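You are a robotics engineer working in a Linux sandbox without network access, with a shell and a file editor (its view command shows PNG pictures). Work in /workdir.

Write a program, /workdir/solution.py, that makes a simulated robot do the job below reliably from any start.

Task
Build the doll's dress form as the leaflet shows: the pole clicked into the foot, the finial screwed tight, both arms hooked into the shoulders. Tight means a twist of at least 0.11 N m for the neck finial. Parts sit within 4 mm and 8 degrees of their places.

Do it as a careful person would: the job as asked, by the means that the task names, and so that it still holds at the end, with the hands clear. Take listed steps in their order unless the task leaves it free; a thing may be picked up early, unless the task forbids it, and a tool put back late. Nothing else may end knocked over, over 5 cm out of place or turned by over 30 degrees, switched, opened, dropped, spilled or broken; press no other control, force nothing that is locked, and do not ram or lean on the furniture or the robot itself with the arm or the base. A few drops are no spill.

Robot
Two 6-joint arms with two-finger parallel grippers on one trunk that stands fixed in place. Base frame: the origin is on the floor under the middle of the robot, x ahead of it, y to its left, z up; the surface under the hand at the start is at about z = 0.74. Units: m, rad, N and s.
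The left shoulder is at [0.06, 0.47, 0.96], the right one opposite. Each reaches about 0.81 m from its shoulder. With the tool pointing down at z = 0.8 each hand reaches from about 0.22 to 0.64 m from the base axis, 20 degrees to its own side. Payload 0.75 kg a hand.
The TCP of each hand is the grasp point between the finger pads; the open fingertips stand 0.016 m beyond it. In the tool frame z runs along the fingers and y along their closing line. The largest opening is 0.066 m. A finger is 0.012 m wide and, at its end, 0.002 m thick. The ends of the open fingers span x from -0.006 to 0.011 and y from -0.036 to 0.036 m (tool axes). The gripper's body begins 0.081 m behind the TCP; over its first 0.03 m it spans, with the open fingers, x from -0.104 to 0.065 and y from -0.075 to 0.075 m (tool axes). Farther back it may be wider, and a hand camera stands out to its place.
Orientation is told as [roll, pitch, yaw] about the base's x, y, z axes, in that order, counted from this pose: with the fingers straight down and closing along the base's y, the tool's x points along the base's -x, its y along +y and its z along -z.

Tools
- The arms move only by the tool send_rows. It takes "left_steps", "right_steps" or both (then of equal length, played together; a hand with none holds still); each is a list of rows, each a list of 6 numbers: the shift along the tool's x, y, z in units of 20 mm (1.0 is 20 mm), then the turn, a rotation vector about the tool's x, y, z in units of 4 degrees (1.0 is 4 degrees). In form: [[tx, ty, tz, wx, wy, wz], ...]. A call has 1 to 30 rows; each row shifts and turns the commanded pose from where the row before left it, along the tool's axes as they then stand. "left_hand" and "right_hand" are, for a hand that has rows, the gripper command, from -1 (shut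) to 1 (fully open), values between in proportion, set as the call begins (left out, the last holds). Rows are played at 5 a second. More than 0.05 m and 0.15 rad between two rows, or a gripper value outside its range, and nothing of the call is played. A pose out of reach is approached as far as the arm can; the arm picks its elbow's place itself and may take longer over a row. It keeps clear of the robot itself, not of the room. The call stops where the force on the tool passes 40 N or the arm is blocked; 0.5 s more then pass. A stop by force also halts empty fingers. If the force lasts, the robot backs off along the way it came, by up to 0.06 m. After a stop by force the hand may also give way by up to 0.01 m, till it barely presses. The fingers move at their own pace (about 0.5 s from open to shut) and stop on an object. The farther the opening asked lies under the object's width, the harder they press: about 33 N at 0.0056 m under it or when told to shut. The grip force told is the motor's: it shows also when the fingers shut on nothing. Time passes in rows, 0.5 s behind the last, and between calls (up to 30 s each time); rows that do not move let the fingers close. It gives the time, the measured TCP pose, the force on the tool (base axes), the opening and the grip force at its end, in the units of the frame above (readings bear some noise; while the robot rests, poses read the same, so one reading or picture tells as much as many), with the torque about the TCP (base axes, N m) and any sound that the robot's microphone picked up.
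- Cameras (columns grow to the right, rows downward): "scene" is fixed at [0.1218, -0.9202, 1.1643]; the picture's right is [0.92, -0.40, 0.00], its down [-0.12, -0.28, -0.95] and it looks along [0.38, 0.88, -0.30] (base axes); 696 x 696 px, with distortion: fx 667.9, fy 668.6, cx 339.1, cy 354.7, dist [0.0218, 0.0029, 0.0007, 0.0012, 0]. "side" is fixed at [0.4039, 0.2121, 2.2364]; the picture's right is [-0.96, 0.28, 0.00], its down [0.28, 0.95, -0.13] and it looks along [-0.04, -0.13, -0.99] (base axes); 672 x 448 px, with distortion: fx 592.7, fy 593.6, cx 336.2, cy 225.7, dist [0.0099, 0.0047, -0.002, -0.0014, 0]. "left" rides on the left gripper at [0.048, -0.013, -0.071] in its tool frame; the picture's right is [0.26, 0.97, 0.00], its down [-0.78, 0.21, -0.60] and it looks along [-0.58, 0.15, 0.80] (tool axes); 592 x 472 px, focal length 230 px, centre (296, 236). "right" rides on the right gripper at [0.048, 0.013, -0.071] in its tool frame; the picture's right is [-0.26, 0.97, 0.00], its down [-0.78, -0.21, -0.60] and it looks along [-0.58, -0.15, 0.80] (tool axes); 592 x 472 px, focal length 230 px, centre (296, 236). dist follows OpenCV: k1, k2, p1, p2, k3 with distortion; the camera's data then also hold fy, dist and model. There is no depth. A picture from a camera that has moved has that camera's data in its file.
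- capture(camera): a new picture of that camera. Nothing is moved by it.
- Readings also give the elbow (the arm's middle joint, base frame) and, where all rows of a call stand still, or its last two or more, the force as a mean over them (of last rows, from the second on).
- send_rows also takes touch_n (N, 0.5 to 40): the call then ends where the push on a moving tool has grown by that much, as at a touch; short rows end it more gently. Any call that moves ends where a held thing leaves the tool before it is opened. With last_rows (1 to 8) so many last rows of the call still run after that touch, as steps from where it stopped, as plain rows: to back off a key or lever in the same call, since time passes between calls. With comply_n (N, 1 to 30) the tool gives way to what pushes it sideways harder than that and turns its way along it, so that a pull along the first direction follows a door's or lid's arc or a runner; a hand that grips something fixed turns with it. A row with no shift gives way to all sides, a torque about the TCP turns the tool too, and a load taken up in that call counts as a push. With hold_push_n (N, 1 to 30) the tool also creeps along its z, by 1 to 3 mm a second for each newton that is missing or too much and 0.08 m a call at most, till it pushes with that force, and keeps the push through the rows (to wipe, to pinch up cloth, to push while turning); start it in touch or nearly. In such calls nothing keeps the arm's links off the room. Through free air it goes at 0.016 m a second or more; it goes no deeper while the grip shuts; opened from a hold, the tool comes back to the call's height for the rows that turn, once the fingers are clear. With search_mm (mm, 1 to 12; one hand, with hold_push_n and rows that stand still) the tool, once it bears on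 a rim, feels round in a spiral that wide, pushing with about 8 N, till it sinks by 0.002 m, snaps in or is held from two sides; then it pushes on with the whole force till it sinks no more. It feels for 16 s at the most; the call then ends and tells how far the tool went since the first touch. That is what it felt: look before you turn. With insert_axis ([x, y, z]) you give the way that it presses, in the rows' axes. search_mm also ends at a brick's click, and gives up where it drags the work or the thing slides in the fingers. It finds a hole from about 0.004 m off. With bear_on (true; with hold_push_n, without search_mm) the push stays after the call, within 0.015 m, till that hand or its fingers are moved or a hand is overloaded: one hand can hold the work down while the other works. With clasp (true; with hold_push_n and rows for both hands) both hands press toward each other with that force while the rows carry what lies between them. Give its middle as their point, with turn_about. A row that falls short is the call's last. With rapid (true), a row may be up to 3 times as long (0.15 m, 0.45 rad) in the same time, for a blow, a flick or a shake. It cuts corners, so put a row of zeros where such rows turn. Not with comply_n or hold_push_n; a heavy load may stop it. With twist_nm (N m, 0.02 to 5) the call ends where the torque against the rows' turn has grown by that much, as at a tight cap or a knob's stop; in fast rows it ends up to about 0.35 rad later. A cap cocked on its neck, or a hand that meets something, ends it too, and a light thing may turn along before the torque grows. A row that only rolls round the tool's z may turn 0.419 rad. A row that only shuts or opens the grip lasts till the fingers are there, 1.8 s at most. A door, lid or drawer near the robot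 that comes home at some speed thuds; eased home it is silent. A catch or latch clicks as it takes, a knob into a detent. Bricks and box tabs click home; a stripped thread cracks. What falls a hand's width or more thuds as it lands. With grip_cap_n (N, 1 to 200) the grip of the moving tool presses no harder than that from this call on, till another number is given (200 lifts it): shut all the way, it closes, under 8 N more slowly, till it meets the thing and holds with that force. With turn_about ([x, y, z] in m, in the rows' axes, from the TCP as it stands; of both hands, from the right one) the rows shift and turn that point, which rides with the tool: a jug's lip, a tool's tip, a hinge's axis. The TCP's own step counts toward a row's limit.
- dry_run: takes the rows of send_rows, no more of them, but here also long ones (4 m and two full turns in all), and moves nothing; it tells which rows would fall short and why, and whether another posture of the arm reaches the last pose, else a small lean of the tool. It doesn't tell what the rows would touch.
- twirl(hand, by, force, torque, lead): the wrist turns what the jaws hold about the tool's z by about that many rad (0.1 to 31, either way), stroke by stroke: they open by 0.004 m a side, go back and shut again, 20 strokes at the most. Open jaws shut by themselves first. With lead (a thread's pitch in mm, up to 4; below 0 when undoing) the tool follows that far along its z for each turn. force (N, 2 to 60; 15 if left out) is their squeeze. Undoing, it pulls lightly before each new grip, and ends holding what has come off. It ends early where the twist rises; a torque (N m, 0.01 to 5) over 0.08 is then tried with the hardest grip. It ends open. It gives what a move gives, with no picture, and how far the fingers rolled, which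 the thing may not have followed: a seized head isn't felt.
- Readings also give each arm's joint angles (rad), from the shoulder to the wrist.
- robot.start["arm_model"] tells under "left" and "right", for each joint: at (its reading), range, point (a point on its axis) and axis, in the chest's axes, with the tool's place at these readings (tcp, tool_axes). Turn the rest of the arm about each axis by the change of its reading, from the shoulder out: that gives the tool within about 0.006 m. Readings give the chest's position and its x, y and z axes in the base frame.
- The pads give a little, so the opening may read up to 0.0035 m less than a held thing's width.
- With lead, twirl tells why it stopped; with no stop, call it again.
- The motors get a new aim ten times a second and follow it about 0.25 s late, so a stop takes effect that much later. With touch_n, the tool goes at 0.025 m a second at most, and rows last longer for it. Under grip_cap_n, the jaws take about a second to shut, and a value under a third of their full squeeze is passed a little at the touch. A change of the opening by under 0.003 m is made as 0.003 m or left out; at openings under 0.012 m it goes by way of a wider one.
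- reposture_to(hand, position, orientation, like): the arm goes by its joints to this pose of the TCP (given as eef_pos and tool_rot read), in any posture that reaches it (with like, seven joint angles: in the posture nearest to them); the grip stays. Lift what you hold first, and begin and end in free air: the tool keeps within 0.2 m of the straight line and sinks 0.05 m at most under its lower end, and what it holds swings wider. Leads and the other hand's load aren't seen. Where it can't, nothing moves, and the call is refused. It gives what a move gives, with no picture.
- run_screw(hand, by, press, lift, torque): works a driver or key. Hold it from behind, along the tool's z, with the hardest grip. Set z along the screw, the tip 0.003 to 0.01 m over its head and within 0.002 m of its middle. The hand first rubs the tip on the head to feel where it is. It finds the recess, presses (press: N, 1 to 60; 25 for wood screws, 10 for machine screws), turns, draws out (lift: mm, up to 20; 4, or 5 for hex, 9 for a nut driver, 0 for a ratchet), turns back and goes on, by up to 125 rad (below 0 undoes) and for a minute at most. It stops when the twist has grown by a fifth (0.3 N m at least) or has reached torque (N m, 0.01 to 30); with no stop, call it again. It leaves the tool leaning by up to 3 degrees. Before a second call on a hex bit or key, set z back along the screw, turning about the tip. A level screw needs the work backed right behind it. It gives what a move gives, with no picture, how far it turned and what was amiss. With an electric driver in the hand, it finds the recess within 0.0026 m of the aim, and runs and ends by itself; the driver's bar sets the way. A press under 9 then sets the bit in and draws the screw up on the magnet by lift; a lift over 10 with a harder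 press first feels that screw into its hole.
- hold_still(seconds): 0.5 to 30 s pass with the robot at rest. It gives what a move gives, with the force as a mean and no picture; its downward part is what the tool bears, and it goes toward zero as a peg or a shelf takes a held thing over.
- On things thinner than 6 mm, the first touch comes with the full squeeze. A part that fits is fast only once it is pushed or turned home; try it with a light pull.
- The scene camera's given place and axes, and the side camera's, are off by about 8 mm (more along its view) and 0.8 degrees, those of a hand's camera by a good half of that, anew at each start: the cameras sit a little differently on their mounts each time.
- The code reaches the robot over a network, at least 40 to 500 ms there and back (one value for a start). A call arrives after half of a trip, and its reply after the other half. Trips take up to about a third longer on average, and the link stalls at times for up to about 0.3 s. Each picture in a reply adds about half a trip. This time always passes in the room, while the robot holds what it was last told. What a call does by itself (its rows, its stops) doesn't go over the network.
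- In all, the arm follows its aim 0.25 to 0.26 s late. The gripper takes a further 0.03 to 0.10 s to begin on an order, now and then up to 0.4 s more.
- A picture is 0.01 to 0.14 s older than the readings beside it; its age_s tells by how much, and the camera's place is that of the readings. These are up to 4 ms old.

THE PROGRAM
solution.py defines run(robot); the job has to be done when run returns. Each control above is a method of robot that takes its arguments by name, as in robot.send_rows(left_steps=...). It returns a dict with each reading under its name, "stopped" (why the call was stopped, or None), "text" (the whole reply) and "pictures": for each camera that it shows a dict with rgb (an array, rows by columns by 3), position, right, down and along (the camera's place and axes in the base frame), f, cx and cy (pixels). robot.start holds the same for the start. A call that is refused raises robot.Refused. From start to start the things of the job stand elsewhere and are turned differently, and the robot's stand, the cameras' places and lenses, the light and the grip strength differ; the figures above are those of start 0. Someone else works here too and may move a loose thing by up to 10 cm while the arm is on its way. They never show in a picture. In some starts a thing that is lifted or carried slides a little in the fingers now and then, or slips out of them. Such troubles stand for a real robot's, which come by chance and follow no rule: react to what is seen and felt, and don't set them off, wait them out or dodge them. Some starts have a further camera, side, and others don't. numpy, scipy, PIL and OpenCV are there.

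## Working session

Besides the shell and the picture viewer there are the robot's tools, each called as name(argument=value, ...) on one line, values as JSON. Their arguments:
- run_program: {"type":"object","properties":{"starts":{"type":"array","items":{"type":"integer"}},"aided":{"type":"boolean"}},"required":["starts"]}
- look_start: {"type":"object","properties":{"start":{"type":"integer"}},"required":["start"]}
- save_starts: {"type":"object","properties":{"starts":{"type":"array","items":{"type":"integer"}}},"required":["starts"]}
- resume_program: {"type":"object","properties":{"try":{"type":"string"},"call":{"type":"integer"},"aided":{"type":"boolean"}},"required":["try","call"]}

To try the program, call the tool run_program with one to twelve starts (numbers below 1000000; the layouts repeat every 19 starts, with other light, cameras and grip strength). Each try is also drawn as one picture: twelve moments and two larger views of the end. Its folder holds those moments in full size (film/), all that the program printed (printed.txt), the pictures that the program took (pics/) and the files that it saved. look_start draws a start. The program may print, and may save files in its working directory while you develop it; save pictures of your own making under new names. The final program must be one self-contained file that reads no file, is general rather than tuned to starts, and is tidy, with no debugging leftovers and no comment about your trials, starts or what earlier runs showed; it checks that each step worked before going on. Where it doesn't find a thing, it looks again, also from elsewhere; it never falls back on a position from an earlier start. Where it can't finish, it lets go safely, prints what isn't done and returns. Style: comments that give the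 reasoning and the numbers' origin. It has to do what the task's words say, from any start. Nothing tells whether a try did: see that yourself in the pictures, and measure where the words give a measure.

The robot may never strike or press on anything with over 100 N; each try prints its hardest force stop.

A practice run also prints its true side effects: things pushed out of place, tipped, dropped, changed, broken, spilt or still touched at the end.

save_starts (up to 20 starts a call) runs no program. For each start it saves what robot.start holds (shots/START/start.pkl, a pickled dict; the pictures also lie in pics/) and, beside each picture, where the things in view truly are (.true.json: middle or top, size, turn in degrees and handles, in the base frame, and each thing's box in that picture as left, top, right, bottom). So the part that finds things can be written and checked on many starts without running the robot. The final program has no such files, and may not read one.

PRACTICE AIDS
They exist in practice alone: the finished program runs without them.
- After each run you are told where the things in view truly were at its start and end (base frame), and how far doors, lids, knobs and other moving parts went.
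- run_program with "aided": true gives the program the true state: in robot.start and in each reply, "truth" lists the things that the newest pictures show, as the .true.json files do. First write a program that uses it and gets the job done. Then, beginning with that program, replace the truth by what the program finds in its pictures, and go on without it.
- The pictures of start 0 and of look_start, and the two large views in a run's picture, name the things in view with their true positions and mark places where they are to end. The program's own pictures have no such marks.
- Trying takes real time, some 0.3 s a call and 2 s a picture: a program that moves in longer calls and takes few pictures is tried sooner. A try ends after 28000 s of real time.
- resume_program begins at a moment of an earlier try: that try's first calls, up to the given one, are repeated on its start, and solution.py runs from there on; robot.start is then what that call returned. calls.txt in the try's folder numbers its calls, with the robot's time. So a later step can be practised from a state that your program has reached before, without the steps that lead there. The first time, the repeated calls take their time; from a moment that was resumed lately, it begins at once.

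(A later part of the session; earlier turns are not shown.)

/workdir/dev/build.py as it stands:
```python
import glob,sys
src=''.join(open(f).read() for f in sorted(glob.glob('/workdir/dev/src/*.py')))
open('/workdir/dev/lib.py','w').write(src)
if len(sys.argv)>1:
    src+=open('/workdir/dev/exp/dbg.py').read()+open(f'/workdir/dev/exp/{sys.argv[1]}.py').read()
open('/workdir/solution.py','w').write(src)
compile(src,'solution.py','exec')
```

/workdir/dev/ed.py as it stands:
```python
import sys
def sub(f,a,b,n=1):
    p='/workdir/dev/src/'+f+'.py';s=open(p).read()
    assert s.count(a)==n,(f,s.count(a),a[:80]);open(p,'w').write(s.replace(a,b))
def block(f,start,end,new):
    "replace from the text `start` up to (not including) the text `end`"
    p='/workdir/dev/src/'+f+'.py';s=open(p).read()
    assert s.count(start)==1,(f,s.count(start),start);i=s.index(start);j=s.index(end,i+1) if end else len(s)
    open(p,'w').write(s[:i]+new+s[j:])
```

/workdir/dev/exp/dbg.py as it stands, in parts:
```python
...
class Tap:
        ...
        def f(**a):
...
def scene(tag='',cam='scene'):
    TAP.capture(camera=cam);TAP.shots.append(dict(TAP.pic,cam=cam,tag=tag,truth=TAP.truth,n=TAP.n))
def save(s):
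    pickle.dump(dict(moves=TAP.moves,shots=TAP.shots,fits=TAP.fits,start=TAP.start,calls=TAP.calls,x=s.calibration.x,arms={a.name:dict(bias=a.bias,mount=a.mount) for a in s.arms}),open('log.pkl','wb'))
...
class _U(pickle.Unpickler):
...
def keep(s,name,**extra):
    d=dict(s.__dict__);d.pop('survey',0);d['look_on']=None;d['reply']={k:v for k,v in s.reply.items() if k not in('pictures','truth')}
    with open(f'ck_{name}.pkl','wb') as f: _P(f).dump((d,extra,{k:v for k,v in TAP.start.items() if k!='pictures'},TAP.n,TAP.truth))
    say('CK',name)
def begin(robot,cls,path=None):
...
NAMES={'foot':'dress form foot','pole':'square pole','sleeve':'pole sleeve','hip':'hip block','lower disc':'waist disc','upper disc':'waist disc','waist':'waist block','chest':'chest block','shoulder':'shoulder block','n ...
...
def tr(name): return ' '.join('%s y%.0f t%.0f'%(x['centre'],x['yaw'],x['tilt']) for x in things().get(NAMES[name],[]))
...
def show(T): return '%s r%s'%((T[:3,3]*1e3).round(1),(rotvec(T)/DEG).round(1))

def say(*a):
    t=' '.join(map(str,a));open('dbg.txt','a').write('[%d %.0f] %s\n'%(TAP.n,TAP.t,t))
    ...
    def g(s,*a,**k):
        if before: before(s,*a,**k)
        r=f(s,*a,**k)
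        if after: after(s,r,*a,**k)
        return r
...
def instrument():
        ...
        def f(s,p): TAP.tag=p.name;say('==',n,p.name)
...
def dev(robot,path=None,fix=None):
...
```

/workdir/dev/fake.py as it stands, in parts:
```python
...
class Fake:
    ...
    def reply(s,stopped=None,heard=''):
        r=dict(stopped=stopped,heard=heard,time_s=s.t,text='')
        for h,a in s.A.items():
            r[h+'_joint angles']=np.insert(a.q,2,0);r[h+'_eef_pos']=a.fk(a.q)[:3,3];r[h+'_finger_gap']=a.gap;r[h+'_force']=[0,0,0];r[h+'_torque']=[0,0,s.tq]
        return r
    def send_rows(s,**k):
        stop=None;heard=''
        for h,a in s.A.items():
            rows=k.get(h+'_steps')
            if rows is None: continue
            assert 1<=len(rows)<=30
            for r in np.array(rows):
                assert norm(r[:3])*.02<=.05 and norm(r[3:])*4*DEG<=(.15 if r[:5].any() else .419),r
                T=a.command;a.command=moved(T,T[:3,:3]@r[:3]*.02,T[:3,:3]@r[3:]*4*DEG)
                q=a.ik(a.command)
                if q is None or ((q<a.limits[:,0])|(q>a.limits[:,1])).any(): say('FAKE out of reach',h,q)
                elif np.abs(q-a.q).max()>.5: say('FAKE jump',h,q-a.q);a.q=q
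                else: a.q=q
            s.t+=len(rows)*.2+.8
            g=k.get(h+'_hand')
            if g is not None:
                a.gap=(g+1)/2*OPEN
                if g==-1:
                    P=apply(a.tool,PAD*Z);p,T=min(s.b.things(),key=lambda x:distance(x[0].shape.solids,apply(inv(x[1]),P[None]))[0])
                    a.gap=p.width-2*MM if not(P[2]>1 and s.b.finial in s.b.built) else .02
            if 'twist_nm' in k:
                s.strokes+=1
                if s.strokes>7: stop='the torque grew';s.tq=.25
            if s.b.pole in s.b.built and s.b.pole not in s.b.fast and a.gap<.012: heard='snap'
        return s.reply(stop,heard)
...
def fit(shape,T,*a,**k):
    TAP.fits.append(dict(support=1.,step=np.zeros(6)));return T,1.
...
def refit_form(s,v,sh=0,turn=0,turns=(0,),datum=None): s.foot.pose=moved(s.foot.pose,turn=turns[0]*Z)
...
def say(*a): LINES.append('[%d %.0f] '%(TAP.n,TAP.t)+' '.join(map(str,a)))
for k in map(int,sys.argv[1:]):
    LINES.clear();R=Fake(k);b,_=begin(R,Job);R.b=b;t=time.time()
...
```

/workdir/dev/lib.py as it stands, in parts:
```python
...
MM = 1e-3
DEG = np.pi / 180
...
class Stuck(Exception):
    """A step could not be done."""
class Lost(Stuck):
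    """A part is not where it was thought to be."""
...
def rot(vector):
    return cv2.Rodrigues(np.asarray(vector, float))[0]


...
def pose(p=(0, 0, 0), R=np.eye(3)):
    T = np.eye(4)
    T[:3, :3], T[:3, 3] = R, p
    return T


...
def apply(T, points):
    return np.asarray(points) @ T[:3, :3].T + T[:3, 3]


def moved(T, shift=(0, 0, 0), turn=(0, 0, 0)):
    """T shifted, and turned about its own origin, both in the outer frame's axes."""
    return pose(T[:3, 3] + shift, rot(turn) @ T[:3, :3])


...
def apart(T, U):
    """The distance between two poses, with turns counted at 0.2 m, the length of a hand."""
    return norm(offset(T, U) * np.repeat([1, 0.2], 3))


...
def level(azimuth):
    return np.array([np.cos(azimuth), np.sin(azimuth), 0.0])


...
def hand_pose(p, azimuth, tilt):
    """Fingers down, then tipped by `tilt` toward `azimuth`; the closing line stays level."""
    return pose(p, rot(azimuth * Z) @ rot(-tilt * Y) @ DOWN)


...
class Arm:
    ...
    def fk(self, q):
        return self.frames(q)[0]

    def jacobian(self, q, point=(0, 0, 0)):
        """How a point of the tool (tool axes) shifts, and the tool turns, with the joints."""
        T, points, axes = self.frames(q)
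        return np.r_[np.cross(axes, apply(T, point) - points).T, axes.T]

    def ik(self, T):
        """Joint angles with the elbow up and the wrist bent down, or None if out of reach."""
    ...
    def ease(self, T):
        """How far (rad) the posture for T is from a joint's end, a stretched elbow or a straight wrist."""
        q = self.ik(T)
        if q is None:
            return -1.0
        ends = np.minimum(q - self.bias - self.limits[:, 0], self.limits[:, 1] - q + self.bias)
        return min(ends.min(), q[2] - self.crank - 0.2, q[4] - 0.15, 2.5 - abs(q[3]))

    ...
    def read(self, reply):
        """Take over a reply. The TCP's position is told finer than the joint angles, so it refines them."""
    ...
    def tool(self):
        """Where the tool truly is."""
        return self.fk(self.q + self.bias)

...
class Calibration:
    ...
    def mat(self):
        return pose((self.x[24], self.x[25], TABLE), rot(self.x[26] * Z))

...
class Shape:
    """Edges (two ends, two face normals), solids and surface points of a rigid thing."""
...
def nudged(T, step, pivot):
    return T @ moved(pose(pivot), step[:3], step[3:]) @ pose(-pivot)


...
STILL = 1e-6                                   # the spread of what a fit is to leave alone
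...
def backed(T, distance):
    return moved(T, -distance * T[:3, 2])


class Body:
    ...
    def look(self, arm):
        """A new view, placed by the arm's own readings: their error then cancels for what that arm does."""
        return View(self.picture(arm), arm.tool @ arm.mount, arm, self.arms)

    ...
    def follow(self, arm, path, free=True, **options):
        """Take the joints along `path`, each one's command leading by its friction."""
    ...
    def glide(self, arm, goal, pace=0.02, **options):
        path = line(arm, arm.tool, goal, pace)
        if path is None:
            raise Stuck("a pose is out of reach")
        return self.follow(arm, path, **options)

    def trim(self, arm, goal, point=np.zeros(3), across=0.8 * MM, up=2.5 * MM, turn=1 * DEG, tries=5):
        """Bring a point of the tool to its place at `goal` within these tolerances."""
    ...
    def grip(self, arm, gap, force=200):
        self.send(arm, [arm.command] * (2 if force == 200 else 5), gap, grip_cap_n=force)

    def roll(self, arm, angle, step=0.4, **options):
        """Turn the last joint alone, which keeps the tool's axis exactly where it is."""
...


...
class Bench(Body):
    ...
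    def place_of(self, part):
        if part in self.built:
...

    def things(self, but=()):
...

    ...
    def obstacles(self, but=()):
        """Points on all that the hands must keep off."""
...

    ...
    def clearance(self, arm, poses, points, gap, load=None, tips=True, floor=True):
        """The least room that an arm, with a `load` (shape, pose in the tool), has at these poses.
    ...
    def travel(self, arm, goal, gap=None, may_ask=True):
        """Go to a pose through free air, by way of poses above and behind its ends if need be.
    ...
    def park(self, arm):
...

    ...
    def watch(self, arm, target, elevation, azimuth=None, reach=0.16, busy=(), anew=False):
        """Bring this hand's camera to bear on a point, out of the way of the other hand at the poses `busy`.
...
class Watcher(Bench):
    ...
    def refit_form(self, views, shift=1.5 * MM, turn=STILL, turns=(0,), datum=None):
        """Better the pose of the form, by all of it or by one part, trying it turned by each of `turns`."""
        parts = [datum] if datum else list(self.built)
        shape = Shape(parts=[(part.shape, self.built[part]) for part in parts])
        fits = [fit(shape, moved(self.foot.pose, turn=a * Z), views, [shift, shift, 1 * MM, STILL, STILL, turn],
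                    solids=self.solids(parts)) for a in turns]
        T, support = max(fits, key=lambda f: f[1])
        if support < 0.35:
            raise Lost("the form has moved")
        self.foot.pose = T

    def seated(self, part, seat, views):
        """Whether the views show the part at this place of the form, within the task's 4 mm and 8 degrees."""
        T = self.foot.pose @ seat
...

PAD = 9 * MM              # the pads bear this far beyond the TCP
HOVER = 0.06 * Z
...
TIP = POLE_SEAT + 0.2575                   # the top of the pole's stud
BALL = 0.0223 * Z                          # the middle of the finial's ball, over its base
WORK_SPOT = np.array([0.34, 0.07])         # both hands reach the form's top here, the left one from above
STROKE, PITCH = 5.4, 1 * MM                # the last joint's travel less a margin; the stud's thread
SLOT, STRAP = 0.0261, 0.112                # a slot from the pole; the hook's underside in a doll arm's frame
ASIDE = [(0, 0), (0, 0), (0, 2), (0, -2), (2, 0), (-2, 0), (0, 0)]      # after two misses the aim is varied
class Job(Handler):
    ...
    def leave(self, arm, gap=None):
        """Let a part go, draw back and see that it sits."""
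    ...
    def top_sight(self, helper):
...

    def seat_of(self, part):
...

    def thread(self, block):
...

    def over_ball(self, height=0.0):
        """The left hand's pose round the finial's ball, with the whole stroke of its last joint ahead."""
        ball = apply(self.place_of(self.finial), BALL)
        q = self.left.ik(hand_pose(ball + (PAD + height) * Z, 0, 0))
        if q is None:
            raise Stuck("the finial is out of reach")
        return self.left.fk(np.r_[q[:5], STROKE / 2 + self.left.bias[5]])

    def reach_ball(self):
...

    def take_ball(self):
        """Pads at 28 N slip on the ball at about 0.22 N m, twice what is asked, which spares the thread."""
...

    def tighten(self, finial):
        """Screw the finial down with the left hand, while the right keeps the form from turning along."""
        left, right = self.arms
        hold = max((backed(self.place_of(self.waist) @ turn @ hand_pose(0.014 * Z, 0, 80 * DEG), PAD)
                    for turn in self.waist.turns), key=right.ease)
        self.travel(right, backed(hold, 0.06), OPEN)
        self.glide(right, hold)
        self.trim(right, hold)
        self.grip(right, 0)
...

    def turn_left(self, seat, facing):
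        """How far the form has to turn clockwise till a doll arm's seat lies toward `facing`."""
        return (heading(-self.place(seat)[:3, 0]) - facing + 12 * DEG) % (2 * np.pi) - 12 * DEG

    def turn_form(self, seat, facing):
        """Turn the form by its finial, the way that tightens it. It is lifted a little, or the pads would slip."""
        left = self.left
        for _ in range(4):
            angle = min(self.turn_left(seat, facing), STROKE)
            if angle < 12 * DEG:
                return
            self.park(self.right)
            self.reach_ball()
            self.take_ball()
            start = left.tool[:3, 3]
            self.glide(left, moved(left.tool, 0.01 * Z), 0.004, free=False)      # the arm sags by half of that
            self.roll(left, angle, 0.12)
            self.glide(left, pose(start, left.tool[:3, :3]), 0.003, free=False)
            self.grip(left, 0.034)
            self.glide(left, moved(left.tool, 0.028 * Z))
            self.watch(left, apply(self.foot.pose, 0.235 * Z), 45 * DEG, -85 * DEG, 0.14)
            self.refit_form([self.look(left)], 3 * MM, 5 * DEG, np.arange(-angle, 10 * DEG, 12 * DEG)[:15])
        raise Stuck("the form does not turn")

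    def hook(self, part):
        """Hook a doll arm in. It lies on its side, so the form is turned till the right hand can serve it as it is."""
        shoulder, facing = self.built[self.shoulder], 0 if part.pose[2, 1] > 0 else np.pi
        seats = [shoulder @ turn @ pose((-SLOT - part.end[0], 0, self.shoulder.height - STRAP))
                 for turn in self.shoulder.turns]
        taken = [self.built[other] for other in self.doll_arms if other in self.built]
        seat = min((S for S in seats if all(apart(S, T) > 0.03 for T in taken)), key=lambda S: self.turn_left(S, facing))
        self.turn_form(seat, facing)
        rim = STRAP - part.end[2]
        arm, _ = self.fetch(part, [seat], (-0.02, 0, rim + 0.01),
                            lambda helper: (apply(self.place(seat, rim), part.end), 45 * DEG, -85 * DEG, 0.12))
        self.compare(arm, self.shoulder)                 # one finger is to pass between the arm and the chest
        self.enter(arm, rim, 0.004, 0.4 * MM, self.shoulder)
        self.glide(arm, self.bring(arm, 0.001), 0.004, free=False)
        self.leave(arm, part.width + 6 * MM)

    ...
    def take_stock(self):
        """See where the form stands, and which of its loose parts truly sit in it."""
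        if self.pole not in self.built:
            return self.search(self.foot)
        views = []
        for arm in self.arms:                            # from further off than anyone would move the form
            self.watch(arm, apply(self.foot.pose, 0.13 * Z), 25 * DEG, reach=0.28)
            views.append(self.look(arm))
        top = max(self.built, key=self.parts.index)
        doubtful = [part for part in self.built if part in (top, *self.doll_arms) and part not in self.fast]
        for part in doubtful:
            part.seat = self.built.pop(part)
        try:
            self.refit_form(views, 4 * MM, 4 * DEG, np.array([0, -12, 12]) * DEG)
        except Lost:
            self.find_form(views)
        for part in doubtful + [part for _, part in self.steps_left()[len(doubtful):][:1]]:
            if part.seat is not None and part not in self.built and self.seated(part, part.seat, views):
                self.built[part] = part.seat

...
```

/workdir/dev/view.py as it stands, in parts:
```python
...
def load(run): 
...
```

resume_program(try="029_start4", call=335, aided=true)

```text
start 4: the program ran to its end; ended at 783 s after 95 calls; force stops 0; side effects: none; picture: runs/030_start4/film.png
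truly, at the start (base frame, m): dress form foot middle [0.43, 0.01, 0.754], turned -90.0 degrees; pole sleeve middle [0.599, -0.242, 0.765], turned -10.0 degrees; hip block middle [0.3, 0.195, 0.768], turned -90.0 degrees; waist disc middle [0.316, 0.346, 0.749], turned 73.0 degrees; waist block middle [0.4, 0.195, 0.759], turned -90.0 degrees; waist disc middle [0.428, 0.346, 0.749], turned 100.0 degrees; chest block middle [0.5, 0.195, 0.763], turned -90.0 degrees; shoulder block middle [0.5, 0.33, 0.755], turned -90.0 degrees; neck block middle [0.5, -0.26, 0.757], turned -90.0 degrees; padded arm middle [0.365, -0.223, 0.753], turned -90.0 degrees; padded arm middle [0.365, -0.308, 0.753], turned -90.0 degrees; square pole middle [0.402, -0.14, 0.762], turned -90.0 degrees; neck finial middle [0.5, -0.2, 0.761], turned -90.0 degrees; form block tray middle [0.4, 0.26, 0.746], turned -90.0 degrees; form fittings tray middle [0.4, -0.24, 0.748], turned -90.0 degrees
truly, at the end (base frame, m): dress form foot middle [0.346, 0.061, 0.754], turned 139.0 degrees; pole sleeve middle [0.346, 0.061, 0.797], turned -135.0 degrees; hip block middle [0.346, 0.061, 0.845], turned 137.0 degrees; waist disc middle [0.346, 0.061, 0.909], turned -42.0 degrees; waist block middle [0.346, 0.061, 0.89], turned 139.0 degrees; waist disc middle [0.346, 0.061, 0.872], turned -43.0 degrees; chest block middle [0.346, 0.061, 0.931], turned 138.0 degrees; shoulder block middle [0.346, 0.061, 0.959], turned 138.0 degrees; neck block middle [0.346, 0.061, 0.981], turned 137.0 degrees; padded arm middle [0.365, -0.223, 0.753], turned -90.0 degrees; padded arm middle [0.365, -0.308, 0.753], turned -90.0 degrees; square pole middle [0.346, 0.061, 0.878], turned 139.0 degrees; neck finial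 middle [0.346, 0.061, 1.009], turned -9.0 degrees; form fittings tray middle [0.4, -0.24, 0.748], turned -90.0 degrees; form block tray middle [0.401, 0.263, 0.746], turned -90.0 degrees
Lost('the form has moved')
```

```bash
cd /workdir/runs; grep -v "roll " 030_start4/dbg.txt | cut -c1-260 | sed 's/ t0//g; s/0\.\([0-9]\{3\}\),/\1/g'
```

```text
[340 626] start tq [-0.1, 0.07, 0.0] F [4.6, -7.4, 0.6] gap 0.0339 q6 2.70 | fin [348 053 1.016] y-66 | foot [348 053 0.754] y-89 | neck [348 053 0.982] y-89 | waist [348 053 0.891] y-88
[346 636] stroke0 tq [-0.3, -0.32, 0.07] F [-4.4, 7.5, -0.4] gap 0.0191 q6 -2.68 | fin [348 053 1.015] y-15 | foot [349 053 0.754] y-90 | neck [348 053 0.982] y-90 | waist [349 053 0.891] y-89
[354 651] stroke1 tq [-0.23, -0.04, 0.03] F [-6.3, 10.5, -4.1] gap 0.0191 q6 -2.68 | fin [348 052 1.014] y38 | foot [348 052 0.754] y-92 | neck [348 052 0.982] y-92 | waist [348 052 0.891] y-91
[362 666] stroke2 tq [0.08, -0.04, 0.01] F [9.2, -11.6, 3.3] gap 0.0195 q6 -2.69 | fin [349 051 1.013] y89 | foot [349 051 0.754] y-94 | neck [349 051 0.982] y-94 | waist [349 051 0.891] y-93
[370 681] stroke3 tq [-0.36, -0.23, 0.05] F [-0.6, 0.0, -0.1] gap 0.0191 q6 -2.69 | fin [349 051 1.012] y139 | foot [349 051 0.754] y-94 | neck [349 051 0.982] y-94 | waist [349 051 0.891] y-93
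[377 695] stroke4 tq [-0.28, -0.2, 0.05] F [-12.2, 16.4, -9.7] gap 0.0191 q6 -2.68 | fin [0.35, 052 1.012] y-168 t1 | foot [347 056 0.755] y-102 t1 | neck [349 052 0.983] y-102 t1 | waist [348 054 0.892] y-101 t1
[385 710] stroke5 tq [0.3, -0.09, 0.04] F [3.2, -5.2, 3.4] gap 0.0187 q6 -2.69 | fin [347 055 1.012] y-117 t1 | foot [352 051 0.755] y-113 t1 | neck [347 054 0.983] y-113 t1 | waist [349 053 0.892] y-112 t1
[391 722] stroke6.0 tq [-0.08, -0.02, 0.05] F [-9.1, 15.1, -5.6] gap 0.0195 q6 1.36 | fin [347 053 1.011] y166 t1 | foot [352 051 0.755] y-113 t1 | neck [348 053 0.983] y-114 t1 | waist [349 052 0.892] y-113 t1
[393 724] stroke6.1 tq [-0.19, -0.1, 0.03] F [1.7, -3.3, 0.1] gap 0.0195 q6 0.01 | fin [348 054 1.011] y88 t1 | foot [349 0.05, 0.755] y-117 t1 | neck [348 053 0.983] y-118 t1 | waist [348 052 0.892] y-117 t1
[395 727] stroke6.2 tq [0.44, 0.16, -0.02] F [7.3, -14.1, 8.1] gap 0.0195 q6 -1.34 | fin [347 053 1.011] y10 t1 | foot [344 0.05, 0.755] y-122 t1 | neck [347 052 0.983] y-123 t1 | waist [346 051 0.892] y-122 t1
[397 730] stroke6.3 tq [0.0, 0.0, 0.04] F [-2.8, 1.5, 0.3] gap 0.0195 q6 -2.69 | fin [348 0.05, 1.01] y-67 t1 | foot [344 052 0.755] y-125 t1 | neck [347 0.05, 0.982] y-126 t1 | waist [346 051 0.892] y-125 t1
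[405 744] stroke7.0 tq [-0.39, 0.06, 0.05] F [-16.8, 19.7, -13.0] gap 0.0191 q6 1.36 | fin [348 052 1.01] y-144 t1 | foot [345 055 0.755] y-128 t1 | neck [347 052 0.982] y-129 t1 | waist [346 053 0.891] y-128 t1
[407 747] stroke7.1 tq [-0.28, -0.11, 0.19] F [-6.6, 10.0, -4.1] gap 0.0191 q6 0.01 | fin [351 052 1.009] y140 | foot [351 052 0.754] y-164 | neck [0.35, 052 0.981] y-165 | waist [0.35, 052 0.891] y-164
[409 750] stroke7.2 tq [0.28, 0.15, 0.25] F [6.5, -8.2, 1.6] gap 0.0191 q6 -1.33 | fin [349 052 1.009] y64 | foot [349 052 0.754] y-175 | neck [349 052 0.981] y-177 | waist [349 052 0.89] y-176
[411 753] stroke7.3 tq [-0.18, -0.19, 0.12] F [-1.8, 2.4, -1.4] gap 0.0191 q6 -2.68 | fin [346 055 1.009] y-1 | foot [345 055 0.754] y147 | neck [345 055 0.981] y145 | waist [345 055 0.89] y146
[418 767] STOPPED stopped in row 9 (left hand): the held thing left the tool; the commanded pose is now the measured one
[420 768] stroke8.0 tq [0.08, 0.07, 0.01] F [8.3, -13.1, 3.8] gap 0.0 q6 1.61 | fin [348 064 1.01] y-9 t1 | foot [346 061 0.755] y139 t1 | neck [348 064 0.982] y137 t1 | waist [347 063 0.891] y138 t1
[422 771] stroke8.1 tq [0.23, 0.27, 0.01] F [11.2, -18.4, 11.4] gap 0.0 q6 0.27 | fin [346 061 1.009] y-9 | foot [346 061 0.754] y139 | neck [346 061 0.981] y137 | waist [346 061 0.89] y138
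[424 774] stroke8.2 tq [0.14, 0.27, 0.0] F [-2.0, -1.2, 1.0] gap 0.0 q6 -1.08 | fin [355 057 1.011] y-9 t2 | foot [346 0.06, 0.756] y139 t2 | neck [354 058 0.983] y137 t2 | waist [351 059 0.892] y138 t2
[426 777] stroke8.3 tq [-0.28, -0.08, 0.04] F [-6.5, 7.6, -6.1] gap 0.0 q6 -2.43 | fin [0.36, 049 1.011] y-9 t4 | foot [347 0.06, 0.757] y139 t4 | neck [358 0.05, 0.983] y137 t4 | waist [354 054 0.893] y138 t4
[430 783] Traceback (most recent call last):
  File "solution.py", line 1836, in run
    b.glide(left,b.over_ball(0.028));b.refit_form([b.look(left)],3*MM)
                                     ~~~~~~~~~~~~^^^^^^^^^^^^^^^^^^^^^
  File "solution.py", line 1169, in refit_form
    raise Lost("the form has moved")
<run_path>.Lost: the form has moved

[430 783] CK end
```

```bash
cd /workdir/dev; grep -A1 "CK cap" ../runs/029_start4/dbg.txt | cut -c1-150; cat > t13.py <<'E'
import sys
src=open('fake.py').read().replace("for k in map(int,sys.argv[1:]):","""
def tighten(s,finial):
    right=s.right;pts=s.obstacles([s.foot]);rows=[]
    for gap,roll in((0.066,0),(0.04,0),(0.066,180),(0.04,180),(0,90),(0,-90),(0,0)):
      best=[]
      for az,tilt,R in itertools.product(range(-20,150,10),range(20,61,5),(0.048,0.054)):
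        along=np.sqrt(R**2-(gap/2+.001)**2)
        T=backed(hand_pose(s.foot.pose[:3,3]-along*level(az*DEG)+0.013*Z,az*DEG,tilt*DEG),0.0165)@pose(R=rot(roll*DEG*Z))
        e=right.ease(T)
        if e>0.05: best.append((min(e/10,s.clearance(right,[T],pts,gap,tips=False)),e,az,tilt,R))
      best.sort(reverse=True);print(gap,roll,[('%.0f %.2f'%(b[0]*1e3,b[1]),*b[2:]) for b in best[:3]])
    raise KeyError
Job.tighten=tighten
for k in map(int,sys.argv[1:]):""")
exec(src)
E
python3 -u t13.py 4 11 13 15 | grep -v "^r\."
```

```text
[335 613] CK cap_finial
[335 613] done [0.348, 0.053, 1.016] y-66 t0 | foot [0.348, 0.053, 0.754] y-89 t0 [344.3  54.5 738.9] r[ 0.   0.  89.4]
0.066 0 [('14 0.14', 130, 50, 0.054), ('11 0.26', 120, 50, 0.054), ('11 0.40', 90, 50, 0.054)]
0.04 0 [('14 0.14', 130, 50, 0.048), ('13 0.14', 130, 50, 0.054), ('13 0.17', 130, 45, 0.054)]
0.066 180 [('8 0.19', 130, 40, 0.054), ('8 0.30', 120, 40, 0.054), ('7 0.38', 110, 40, 0.054)]
0.04 180 [('12 0.39', 110, 40, 0.054), ('11 0.14', 80, 40, 0.054), ('11 0.46', 100, 40, 0.054)]
0 90 [('20 0.31', 120, 40, 0.054), ('20 0.20', 130, 40, 0.054), ('19 0.39', 110, 40, 0.054)]
0 -90 [('20 0.21', 120, 40, 0.054), ('20 0.20', 130, 40, 0.054), ('19 0.19', 110, 40, 0.054)]
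0 0 [('17 0.17', 130, 45, 0.054), ('14 0.14', 130, 50, 0.048), ('12 0.34', 90, 45, 0.054)]
start 4 calls 242 sim 489 cpu 16 left ['finial', 'first arm', 'second arm'] foot [340.  50.]
0.066 0 [('14 0.31', 110, 50, 0.054), ('14 0.26', 80, 50, 0.054), ('14 0.22', 120, 50, 0.054)]
0.04 0 [('14 0.40', 100, 50, 0.054), ('14 0.39', 100, 50, 0.048), ('14 0.38', 90, 50, 0.054)]
0.066 180 [('9 0.14', 130, 40, 0.054), ('4 0.13', 130, 40, 0.048), ('4 0.15', 130, 35, 0.054)]
0.04 180 [('10 0.14', 130, 40, 0.054), ('10 0.14', 130, 40, 0.048), ('8 0.16', 130, 35, 0.054)]
0 90 [('18 0.29', 90, 40, 0.054), ('17 0.36', 110, 40, 0.054), ('17 0.32', 90, 45, 0.054)]
0 -90 [('17 0.32', 90, 45, 0.054), ('17 0.32', 90, 45, 0.048), ('16 0.17', 80, 45, 0.048)]
0 0 [('16 0.25', 120, 45, 0.054), ('14 0.34', 110, 45, 0.054), ('14 0.18', 80, 45, 0.054)]
start 11 calls 254 sim 516 cpu 15 left ['finial', 'first arm', 'second arm'] foot [340.  70.]
0.066 0 [('12 0.27', 40, 50, 0.048), ('10 0.28', 40, 50, 0.054), ('10 0.37', 30, 45, 0.054)]
0.04 0 [('12 0.20', 120, 45, 0.054), ('11 0.28', 110, 50, 0.054), ('11 0.22', 40, 45, 0.054)]
0.066 180 [('8 0.20', 120, 40, 0.054), ('7 0.30', 110, 40, 0.054), ('7 0.07', 130, 40, 0.054)]
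0.04 180 [('13 0.21', 120, 40, 0.054), ('12 0.31', 110, 40, 0.054), ('11 0.39', 100, 40, 0.054)]
0 90 [('20 0.22', 120, 40, 0.054), ('19 0.32', 110, 40, 0.054), ('18 0.40', 100, 40, 0.054)]
0 -90 [('17 0.26', 100, 45, 0.054), ('17 0.24', 100, 45, 0.048), ('17 0.23', 110, 45, 0.054)]
0 0 [('14 0.31', 110, 45, 0.054), ('14 0.29', 110, 50, 0.054), ('13 0.39', 100, 45, 0.054)]
start 13 calls 242 sim 488 cpu 14 left ['finial', 'first arm', 'second arm'] foot [360.  70.]
0.066 0 [('12 0.28', 40, 50, 0.048), ('11 0.21', 120, 50, 0.054), ('11 0.41', 90, 50, 0.054)]
0.04 0 [('12 0.24', 120, 45, 0.054), ('11 0.21', 120, 50, 0.048), ('11 0.11', 130, 45, 0.054)]
0.066 180 [('8 0.13', 130, 40, 0.054), ('8 0.25', 120, 40, 0.054), ('7 0.34', 110, 40, 0.054)]
0.04 180 [('12 0.35', 110, 40, 0.054), ('11 0.43', 100, 40, 0.054), ('9 0.17', 80, 40, 0.054)]
0 90 [('20 0.26', 120, 40, 0.054), ('19 0.36', 110, 40, 0.054), ('18 0.43', 100, 40, 0.054)]
0 -90 [('18 0.18', 120, 40, 0.054), ('17 0.33', 100, 45, 0.054), ('17 0.17', 80, 40, 0.054)]
0 0 [('13 0.22', 80, 45, 0.054), ('12 0.36', 90, 45, 0.054), ('12 0.22', 40, 45, 0.048)]
start 15 calls 254 sim 517 cpu 15 left ['finial', 'first arm', 'second arm'] foot [360.  50.]
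```

```bash
cd /workdir/dev; python3 - <<'E'
from ed import *
sub('k_job','''    def tighten(self, finial):''','''    def pin_foot(self):
        """Hold the form down with the right hand's fingertips on its foot. A grip on a block would twist that
        block on the pole, and wedge the stack so that the finial felt tight too soon."""
        right, points, gap = self.right, self.obstacles([self.foot]), 0.05
        holds = [backed(hand_pose(apply(self.foot.pose, 0.012 * Z) - 0.045 * level(azimuth), azimuth, tilt), TIPS)
                 for azimuth in np.arange(30, 131, 10) * DEG for tilt in np.arange(40, 51, 5) * DEG]
        hold = max(holds, key=lambda T: min(right.ease(T) / 10, self.clearance(right, [T], points, gap, tips=False)))
        self.travel(right, backed(moved(hold, 0.015 * Z), 0.04), gap)
        self.glide(right, moved(hold, 0.008 * Z), 0.01)
        self.trim(right, moved(hold, 0.008 * Z), across=1.5 * MM, turn=2 * DEG)
        self.glide(right, moved(hold, -0.002 * Z), 0.004, free=False)
        bend = right.jacobian(right.q, TIPS * Z)[:3].T @ (-12 * Z) / right.STIFFNESS
        self.follow(right, [right.q + right.bias + k * bend for k in (0.3, 0.6, 1)], free=False)

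    def tighten(self, finial):''')
sub('j_hand','''PAD = 9 * MM              # the pads bear this far beyond the TCP''','''PAD, TIPS = 9 * MM, 16.5 * MM      # so far beyond the TCP the pads bear and the fingers end''')
E
cat > exp/tq3.py <<'E'
def run(robot):
    instrument();b,_=begin(robot,Job,('029_start4','cap_finial'))
    left,right=b.arms
    last=[23.,0]
    def state(tag):
        scene(tag,'scene');D=things();g=lambda n:D[NAMES[n]][0]
        r=g('finial')['yaw']-g('foot')['yaw'];last[1]+=(last[0]-r+20)%360-20;last[0]=r
        say(tag,'rel %.0f'%last[1],'tq',b.reply['left_torque'][2],'gap',left.gap,'q6 %.2f'%left.q[5],'RF',b.reply['right_force'][2],'| fin',tr('finial'),'| foot',tr('foot'),'| neck %.0f waist %.0f'%(g('neck')['yaw'],g('waist')['yaw']),g('neck')['centre'][2])
    def flange(h=0.): return b.over_ball(h-0.0223+0.0075)
    try:
        b.pin_foot();state('pinned');say(show(right.tool))
        b.reach_ball();state('start')
        for i in range(9):
            b.take_ball()
            if i<6: b.roll(left,STROKE,0.4);state('stroke%d'%i)
            else:
                for k in range(6): b.roll(left,STROKE/6,0.15);state('stroke%d.%d'%(i,k))
            b.built[b.finial]=pose(max(b.seat_of(b.finial)[2,3],b.built[b.finial][2,3]-PITCH*STROKE/2/np.pi)*Z)
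            b.grip(left,0.044);state('open');b.roll(left,left.ik(left.command)[5]-STROKE/2)
            if i==7: break
        b.glide(left,flange(),0.008);b.trim(left,flange(),PAD*Z,up=1*MM,turn=2*DEG);b.grip(left,0);state('flange')
        keep(b,'flange')
        for k in range(10): b.roll(left,0.4,0.1);state('turn%d'%k)
        b.grip(left,0.044);state('open');b.glide(left,moved(left.tool,0.04*Z))
        b.glide(right,moved(right.tool,0.015*Z),free=False);b.glide(right,backed(right.tool,0.05));state('end')
    except BaseException as e: say(traceback.format_exc(-3));print(repr(e))
    keep(b,'end');save(b)
E
python3 build.py tq3
```

```text
(no output)
```

resume_program(try="029_start4", call=335, aided=true)

```text
start 4: the program ran to its end; ended at 815 s after 134 calls; force stops 0; side effects: none; picture: runs/031_start4/film.png
truly, at the start (base frame, m): dress form foot middle [0.43, 0.01, 0.754], turned -90.0 degrees; pole sleeve middle [0.599, -0.242, 0.765], turned -10.0 degrees; hip block middle [0.3, 0.195, 0.768], turned -90.0 degrees; waist disc middle [0.316, 0.346, 0.749], turned 73.0 degrees; waist block middle [0.4, 0.195, 0.759], turned -90.0 degrees; waist disc middle [0.428, 0.346, 0.749], turned 100.0 degrees; chest block middle [0.5, 0.195, 0.763], turned -90.0 degrees; shoulder block middle [0.5, 0.33, 0.755], turned -90.0 degrees; neck block middle [0.5, -0.26, 0.757], turned -90.0 degrees; padded arm middle [0.365, -0.223, 0.753], turned -90.0 degrees; padded arm middle [0.365, -0.308, 0.753], turned -90.0 degrees; square pole middle [0.402, -0.14, 0.762], turned -90.0 degrees; neck finial middle [0.5, -0.2, 0.761], turned -90.0 degrees; form block tray middle [0.4, 0.26, 0.746], turned -90.0 degrees; form fittings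 tray middle [0.4, -0.24, 0.748], turned -90.0 degrees
truly, at the end (base frame, m): dress form foot middle [0.352, 0.056, 0.754], turned -95.0 degrees; pole sleeve middle [0.352, 0.056, 0.797], turned -10.0 degrees; hip block middle [0.352, 0.056, 0.844], turned -98.0 degrees; waist disc middle [0.352, 0.056, 0.909], turned 82.0 degrees; waist block middle [0.352, 0.056, 0.89], turned -96.0 degrees; waist disc middle [0.352, 0.056, 0.872], turned 82.0 degrees; chest block middle [0.352, 0.056, 0.931], turned -98.0 degrees; shoulder block middle [0.352, 0.056, 0.959], turned -98.0 degrees; neck block middle [0.352, 0.056, 0.981], turned -98.0 degrees; padded arm middle [0.365, -0.223, 0.753], turned -90.0 degrees; padded arm middle [0.365, -0.308, 0.753], turned -90.0 degrees; square pole middle [0.352, 0.056, 0.878], turned -96.0 degrees; neck finial middle [0.352, 0.056, 1.009], turned 2.0 degrees; form fittings tray middle [0.4, -0.24, 0.748], turned -90.0 degrees; form block tray middle [0.401, 0.265, 0.746], turned -90.0 degrees; leaflet middle [0.731, -0.298, 0.873], turned -90.0 degrees
```

```bash
cd /workdir/runs; grep -v "roll " 031_start4/dbg.txt | cut -c1-260 | sed 's/ t0//g; s/0\.\([0-9]\{3\}\),/\1/g'
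```

```text
[342 631] pinned rel 0 tq -0.04 gap 0.0659 q6 2.21 RF 14.5 | fin [348 053 1.016] y-66 | foot [348 053 0.754] y-89 | neck -89 waist -88 0.982
[342 631] [384.6  11.6 764.1] r[-133.1   61.8   61.4]
[346 640] start rel 0 tq 0.03 gap 0.0339 q6 2.70 RF 13.2 | fin [348 053 1.016] y-66 | foot [348 053 0.754] y-89 | neck -89 waist -88 0.982
[352 650] stroke0 rel 309 tq 0.08 gap 0.0191 q6 -2.69 RF 12.3 | fin [348 053 1.015] y-15 | foot [348 053 0.754] y-89 | neck -89 waist -88 0.982
[354 651] open rel 309 tq 0.01 gap 0.0441 q6 -2.70 RF 12.1 | fin [348 053 1.015] y-15 | foot [348 053 0.754] y-89 | neck -89 waist -88 0.982
[361 666] stroke1 rel 617 tq 0.02 gap 0.0191 q6 -2.68 RF 13.5 | fin [348 054 1.014] y37 | foot [348 053 0.754] y-89 | neck -89 waist -88 0.982
[363 667] open rel 617 tq 0.03 gap 0.0441 q6 -2.69 RF 12.9 | fin [348 053 1.014] y37 | foot [348 053 0.754] y-89 | neck -89 waist -88 0.982
[370 681] stroke2 rel 926 tq 0.04 gap 0.0195 q6 -2.69 RF 13.4 | fin [348 053 1.013] y88 | foot [348 053 0.754] y-89 | neck -89 waist -88 0.982
[372 682] open rel 926 tq -0.01 gap 0.0437 q6 -2.70 RF 12.9 | fin [348 053 1.013] y88 | foot [348 053 0.754] y-89 | neck -89 waist -88 0.982
[379 696] stroke3 rel 1235 tq -0.02 gap 0.0191 q6 -2.69 RF 12.9 | fin [348 053 1.013] y139 | foot [348 053 0.754] y-89 | neck -89 waist -88 0.982
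[381 697] open rel 1235 tq 0.0 gap 0.0445 q6 -2.69 RF 12.8 | fin [348 053 1.013] y139 | foot [348 053 0.754] y-89 | neck -89 waist -88 0.982
[388 711] stroke4 rel 1543 tq -0.02 gap 0.0191 q6 -2.69 RF 11.7 | fin [348 053 1.012] y-169 | foot [348 053 0.754] y-89 | neck -89 waist -88 0.982
[390 713] open rel 1544 tq 0.0 gap 0.0445 q6 -2.70 RF 12.2 | fin [348 053 1.012] y-170 | foot [348 053 0.754] y-89 | neck -89 waist -88 0.982
[397 726] stroke5 rel 1853 tq 0.04 gap 0.0195 q6 -2.68 RF 13.3 | fin [348 053 1.011] y-119 | foot [348 053 0.754] y-89 | neck -89 waist -88 0.982
[399 728] open rel 1853 tq -0.05 gap 0.0437 q6 -2.70 RF 12.9 | fin [348 053 1.011] y-119 | foot [348 053 0.754] y-89 | neck -89 waist -88 0.982
[406 740] stroke6.0 rel 1904 tq 0.06 gap 0.0195 q6 1.81 RF 12.1 | fin [349 053 1.011] y-170 | foot [348 053 0.754] y-89 | neck -89 waist -88 0.982
[408 742] stroke6.1 rel 1956 tq -0.01 gap 0.0195 q6 0.91 RF 12.7 | fin [349 052 1.011] y138 | foot [348 053 0.754] y-89 | neck -89 waist -88 0.982
[410 745] stroke6.2 rel 2007 tq -0.03 gap 0.0195 q6 0.01 RF 12.8 | fin [348 0.05, 1.011] y87 t1 | foot [348 053 0.754] y-89 t1 | neck -89 waist -88 0.982
[412 747] stroke6.3 rel 2059 tq 0.0 gap 0.0195 q6 -0.90 RF 12.3 | fin [348 051 1.01] y35 | foot [348 053 0.754] y-89 | neck -89 waist -88 0.982
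[414 749] stroke6.4 rel 2111 tq -0.03 gap 0.0195 q6 -1.79 RF 13.0 | fin [348 053 1.01] y-17 | foot [348 053 0.754] y-89 | neck -89 waist -88 0.982
[416 751] stroke6.5 rel 2163 tq 0.05 gap 0.0195 q6 -2.69 RF 12.8 | fin [348 054 1.01] y-69 | foot [348 053 0.754] y-89 | neck -89 waist -88 0.982
[418 753] open rel 2163 tq 0.02 gap 0.0445 q6 -2.70 RF 12.9 | fin [348 053 1.01] y-69 | foot [348 053 0.754] y-89 | neck -89 waist -88 0.982
[425 766] stroke7.0 rel 2214 tq 0.04 gap 0.0191 q6 1.81 RF 13.8 | fin [348 053 1.01] y-120 | foot [348 053 0.754] y-89 | neck -90 waist -89 0.982
[427 768] stroke7.1 rel 2265 tq 0.04 gap 0.0191 q6 0.91 RF 13.6 | fin [348 053 1.01] y-171 | foot [348 053 0.754] y-89 | neck -90 waist -89 0.982
[429 770] stroke7.2 rel 2316 tq 0.16 gap 0.0191 q6 0.01 RF 13.3 | fin [348 053 1.01] y138 | foot [348 053 0.754] y-89 | neck -91 waist -89 0.982
[431 772] stroke7.3 rel 2367 tq 0.21 gap 0.0191 q6 -0.88 RF 12.1 | fin [349 053 1.009] y87 | foot [348 053 0.754] y-89 | neck -91 waist -90 0.981
[433 775] stroke7.4 rel 2418 tq 0.25 gap 0.0191 q6 -1.78 RF 12.5 | fin [348 053 1.009] y36 | foot [348 053 0.754] y-89 | neck -91 waist -90 0.981
[435 777] stroke7.5 rel 2446 tq 0.14 gap 0.0191 q6 -2.69 RF 13.0 | fin [349 053 1.009] y7 | foot [349 054 0.754] y-90 | neck -92 waist -91 0.981
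[437 778] open rel 2446 tq 0.03 gap 0.0441 q6 -2.70 RF 12.9 | fin [349 054 1.009] y7 | foot [349 054 0.754] y-90 | neck -92 waist -91 0.981
[442 786] flange rel 2446 tq 0.0 gap 0.0308 q6 2.70 RF 12.9 | fin [349 054 1.009] y7 | foot [349 054 0.754] y-90 | neck -92 waist -91 0.981
[442 786] CK flange
[444 788] turn0 rel 2446 tq 0.41 gap 0.0304 q6 2.32 RF 13.4 | fin [349 054 1.009] y7 | foot [349 054 0.754] y-90 | neck -92 waist -91 0.981
[446 790] turn1 rel 2446 tq 0.35 gap 0.0308 q6 1.93 RF 13.1 | fin [349 054 1.009] y7 | foot [349 054 0.754] y-90 | neck -92 waist -91 0.981
[448 792] turn2 rel 2446 tq 0.17 gap 0.0285 q6 1.51 RF 13.0 | fin [354 056 1.009] y2 | foot [352 057 0.754] y-95 | neck -98 waist -96 0.981
[450 794] turn3 rel 2446 tq 0.25 gap 0.0257 q6 1.11 RF 12.6 | fin [362 057 1.01] y-8 t1 | foot [0.36, 062 0.755] y-105 t1 | neck -107 waist -106 0.982
[451 797] STOPPED stopped in row 5 (left hand): the held thing left the tool; the commanded pose is now the measured one
[453 798] turn4 rel 2446 tq 0.03 gap 0.0 q6 0.70 RF 2.6 | fin [366 047 1.012] y1 t4 | foot [353 056 0.757] y-96 t3 | neck -99 waist -97 0.984
[455 800] turn5 rel 2446 tq 0.05 gap 0.0 q6 0.31 RF 0.5 | fin [365 047 1.012] y1 t3 | foot [353 056 0.757] y-96 t3 | neck -99 waist -97 0.984
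[457 802] turn6 rel 2446 tq 0.03 gap 0.0 q6 -0.09 RF 1.4 | fin [363 042 1.012] y1 t4 | foot [354 056 0.758] y-96 t4 | neck -99 waist -97 0.984
[459 804] turn7 rel 2446 tq 0.04 gap 0.0 q6 -0.49 RF 1.0 | fin [0.36, 036 1.012] y1 t5 | foot [353 056 0.758] y-96 t5 | neck -99 waist -97 0.985
[461 805] turn8 rel 2446 tq 0.05 gap 0.0 q6 -0.89 RF 0.9 | fin [354 032 1.012] y1 t5 | foot [353 055 0.758] y-96 t5 | neck -98 waist -97 0.984
[463 807] turn9 rel 2446 tq 0.02 gap 0.0 q6 -1.29 RF 1.1 | fin [0.35, 032 1.012] y2 t5 | foot [352 055 0.758] y-95 t5 | neck -98 waist -96 0.984
[465 809] open rel 2446 tq 0.08 gap 0.0441 q6 -1.29 RF -0.7 | fin [354 023 1.013] y2 t7 | foot [352 054 0.759] y-95 t7 | neck -98 waist -96 0.985
[469 814] end rel 2446 tq 0.0 gap 0.0445 q6 -1.29 RF -3.6 | fin [352 056 1.009] y2 | foot [352 056 0.754] y-95 | neck -98 waist -96 0.981
[469 814] CK end
```

```bash
cd /workdir/dev; python3 - <<'E'
from ed import *
block('k_job','    def over_ball(self, height=0.0):','    def pin_foot(self):','''    def over_finial(self, height):
        """The left hand's pose with its pads so high over the finial's base, and a whole stroke ahead."""
        q = self.left.ik(hand_pose(apply(self.place_of(self.finial), (height + PAD) * Z), 0, 0))
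        if q is None:
            raise Stuck("the finial is out of reach")
        return self.left.fk(np.r_[q[:5], STROKE / 2 + self.left.bias[5]])

    def reach_finial(self, height):
        self.travel(self.left, self.over_finial(ABOVE), AJAR, may_ask=False)
        self.refit_form([self.look(self.left)])
        self.glide(self.left, self.over_finial(height), 0.008)

    def take_finial(self, height, width, force=200):
        self.trim(self.left, self.over_finial(height), PAD * Z, across=0.8 * MM, up=1.5 * MM, turn=2 * DEG, tries=3)
        self.grip(self.left, 0, force)
        if abs(self.left.gap + 2 * MM - width) > 4 * MM:
            raise Lost("the finial was missed")

''')
block('k_job','    def tighten(self, finial):','    def turn_left(self','''    def tighten(self, finial):
        """Screw the finial down by its ball, with the left hand.

        It runs free for six turns and stiffly for half a turn more. Pads at 30 N then slip at 0.25 N m,
        twice what is asked, which spares the thread. A slipping ball rolls out of the fingers,
        so the strokes are short once it is stiff.
        """
        left, right = self.arms
        self.pin_foot()
        self.reach_finial(BALL)
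        home, idle, stiff, twist = self.seat_of(finial)[2, 3], [0], 0, 0
        for _ in range(36):
            self.take_finial(BALL, 0.0214, 30)
            before = left.q[5]
            free = twist < 0.05 and self.roll(left, STROKE - SHORT, 0.3, twist_nm=0.12)
            self.roll(left, SHORT, 0.15)
            reading = self.reply["left_torque"][2]
            idle += [reading] * free                     # what the wrist's own friction reads as
            twist = reading - np.median(idle)
            stiff += not free and twist > TIGHT
            self.built[finial] = pose(max(home, self.built[finial][2, 3] - PITCH * (before - left.q[5]) / (2 * np.pi)) * Z)
            self.grip(left, AJAR)
            if stiff * SHORT > np.pi:
                break
            self.roll(left, left.ik(left.command)[5] - STROKE / 2)
        else:
            raise Stuck("the finial does not get tight")
        self.glide(left, self.over_finial(ABOVE))
        self.glide(right, moved(right.tool, 0.012 * Z), 0.006, free=False)
        self.glide(right, backed(right.tool, 0.05))
        self.refit_form([self.look(left)], turn=2 * DEG)
        self.built[finial] = self.seat_of(finial)
        self.fast.add(finial)

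''')
block('k_job','    def turn_form(self, seat, facing):','    def hook(self, part):','''    def turn_form(self, seat, facing):
        """Turn the form by the finial's base, the way that tightens it, with its weight taken off the mat."""
        left = self.left
        for _ in range(6):
            angle = min(self.turn_left(seat, facing), STROKE)
            if angle < 12 * DEG:
                return
            self.park(self.right)
            self.reach_finial(BASE)
            self.take_finial(BASE, self.finial.width)
            start = left.tool[:3, 3]
            self.glide(left, moved(left.tool, 0.01 * Z), 0.004, free=False)      # the arm sags by half of that
            self.roll(left, angle, 0.12)
            self.glide(left, pose(start, left.tool[:3, :3]), 0.003, free=False)
            self.grip(left, AJAR)
            self.glide(left, moved(left.tool, (ABOVE - BASE) * Z))
            self.watch(left, apply(self.foot.pose, 0.235 * Z), 45 * DEG, -85 * DEG, 0.14)
            self.refit_form([self.look(left)], 3 * MM, 5 * DEG, np.arange(-angle, 10 * DEG, 12 * DEG)[:15])
        raise Stuck("the form does not turn")

''')
sub('k_job','''BALL = 0.0223 * Z                          # the middle of the finial's ball, over its base
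''','''BASE, BALL, ABOVE = 0.005, 0.0223, 0.05    # heights of the pads over the finial's underside
AJAR = 0.044                               # fingers so far open pass the finial's base
TIGHT = 0.11                               # N m, from the task
''')
sub('k_job','''STROKE, PITCH = 5.4, 1 * MM                # the last joint's travel less a margin; the stud's thread
''','''STROKE, SHORT = 5.4, 0.45                  # rad: the last joint's travel less a margin, and a short stroke
PITCH = 1 * MM                             # of the stud's thread
''')
sub('k_job','''ASIDE =''','''# Let go, a doll arm swings in about its slot's edge till the tab's play is used up.
SWING = nudged(np.eye(4), np.r_[0, 0, 0, -5 * DEG * Y], np.array([0.033, 0, STRAP]))
ASIDE =''')
sub('k_job','''        self.leave(arm, part.width + 6 * MM)''','''        part.seat = seat @ SWING
        self.leave(arm, part.width + 15 * MM)            # wide enough that the finger doesn't drag it askew''')
sub('k_job','all(apart(S, T) > 0.03 for T in taken)','all(apart(S, T) > 0.1 for T in taken)')
sub('k_job','''            self.refit_form(views, 4 * MM, 4 * DEG, np.array([0, -12, 12]) * DEG)''','''            self.refit_form(views, 4 * MM, 4 * DEG, np.array([0, -12, 12]) * DEG)''')
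sub('i_search','''        """Better the pose of the form, by all of it or by one part, trying it turned by each of `turns`."""
        parts = [datum] if datum else list(self.built)
        shape = Shape(parts=[(part.shape, self.built[part]) for part in parts])
        fits = [fit(shape, moved(self.foot.pose, turn=a * Z), views, [shift, shift, 1 * MM, STILL, STILL, turn],
                    solids=self.solids(parts)) for a in turns]
        T, support = max(fits, key=lambda f: f[1])
''','''        """Better the pose of the form, by all of it or by one part, trying it turned by each of `turns`."""
        parts, fits = [datum] if datum else list(self.built), []
        shape = Shape(parts=[(part.shape, self.built[part]) for part in parts])
        if all(part.period != 180 for part in parts):    # only the oval blocks show how it is turned
            turn, turns = STILL, (0,)
        for wide in shift, 3 * shift:
            fits += [fit(shape, moved(self.foot.pose, turn=a * Z), views, [wide, wide, 1 * MM, STILL, STILL, turn],
                         solids=self.solids(parts)) for a in turns]
            T, support = max(fits, key=lambda f: f[1])
            if support > 0.45:
                break
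''')
E
cat > exp/r1.py <<'E'
def run(robot):
    x=float(np.round(robot.start['left_eef_pos'][0],4));import glob
    best=None
    for r in RUNS:
        L=pickle.load(open(f'/workdir/runs/{r}/log.pkl','rb'))
    dev(robot,PATH)
E
cat > res.py <<'E'
# res.py RUN ckname : build a resume program and print the call number
import sys,re,subprocess
run,ck=sys.argv[1:3]
open('exp/r1.py','w').write(f"def run(robot): dev(robot,({run!r},{ck!r}))\n")
subprocess.run(['python3','build.py','r1'])
print([l for l in open(f'/workdir/runs/{run}/dbg.txt') if 'CK '+ck in l])
E
python3 - <<'E'
s=open('/workdir/dev/fake.py').read()
s=s.replace("a.gap=p.width-2*MM if not(P[2]>1 and s.b.finial in s.b.built) else .02","a.gap=p.width-2*MM if not(P[2]>1.008 and s.b.finial in s.b.built) else .02")
s=s.replace("if not(P[2]>1.008 and s.b.finial in s.b.built) else .02","if not(P[2]>.99 and s.b.finial in s.b.built) else .02 if P[2]>1.008 else .03")
open('/workdir/dev/fake.py','w').write(s)
E
python3 build.py full; python3 -u fake.py 4 11; python3 res.py 029_start4 cap_finial
```

```text
['[335 613] CK cap_finial\n']Traceback (most recent call last):
  File "/workdir/dev/fake.py", line 93, in <module>
    try: b.build()
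         ~~~~~~~^^
  File "<string>", line 1687, in build
  File "<string>", line 89, in g
  File "<string>", line 1568, in tighten
TypeError: can't multiply sequence by non-int of type 'numpy.bool'
```

```bash
cd /workdir/dev; python3 - <<'E'
from ed import *
sub('k_job','''            idle += [reading] * free                     # what the wrist's own friction reads as
            twist = reading - np.median(idle)
            stiff += not free and twist > TIGHT
''','''            twist = reading - np.median(idle)
            if free:
                idle.append(reading)                     # what the wrist's own friction reads as
            elif twist > TIGHT:
                stiff += SHORT
''')
sub('k_job','if stiff * SHORT > np.pi:','if stiff > np.pi:')
sub('k_job','''        self.refit_form([self.look(left)], turn=2 * DEG)
        self.built[finial] = self.seat_of(finial)
''','''        self.watch(right, *self.top_sight(right))
        views = [self.look(left), self.look(right)]
        self.refit_form(views, turn=2 * DEG)
        if not self.seated(finial, self.seat_of(finial), views):
            raise Stuck("the finial is not down on the neck")
        self.built[finial] = self.seat_of(finial)
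''')
E
python3 build.py full; python3 -u fake.py 4 11; python3 res.py 029_start4 cap_finial
```

```text
start 4 calls 414 sim 873 cpu 19 left [] foot [340.  50.]
r.29/70/180>-0 r.11/55/65>75 l.09/55/-90>-90 l.14/35/-107>-90d36 l.40/50/-90>-90 l.42/35/-80>-90 l.47/20/-90>-90 l.47/5/-90>-90 r.43/30/90>90 r.46/40/-15>15 r.20/80/-141>90 r.23/80/-141>90
start 11 calls 424 sim 888 cpu 16 left [] foot [340.  70.]
r.12/80/180>90 r.24/60/47>105 PUT l.15/55/-5>-90 l.09/35/-107>-90d36 l.37/50/-90>-90 l.08/0/0>0d12 l.47/10/-90>-90 l.46/5/-90>-90 r.35/35/-6>30 r.38/30/75>75 r.22/75/-153>90 r.22/80/-141>90
['[335 613] CK cap_finial\n']
```

```bash
cd /workdir/dev; python3 build.py full; cp -r src src_032
```

```text
(no output)
```

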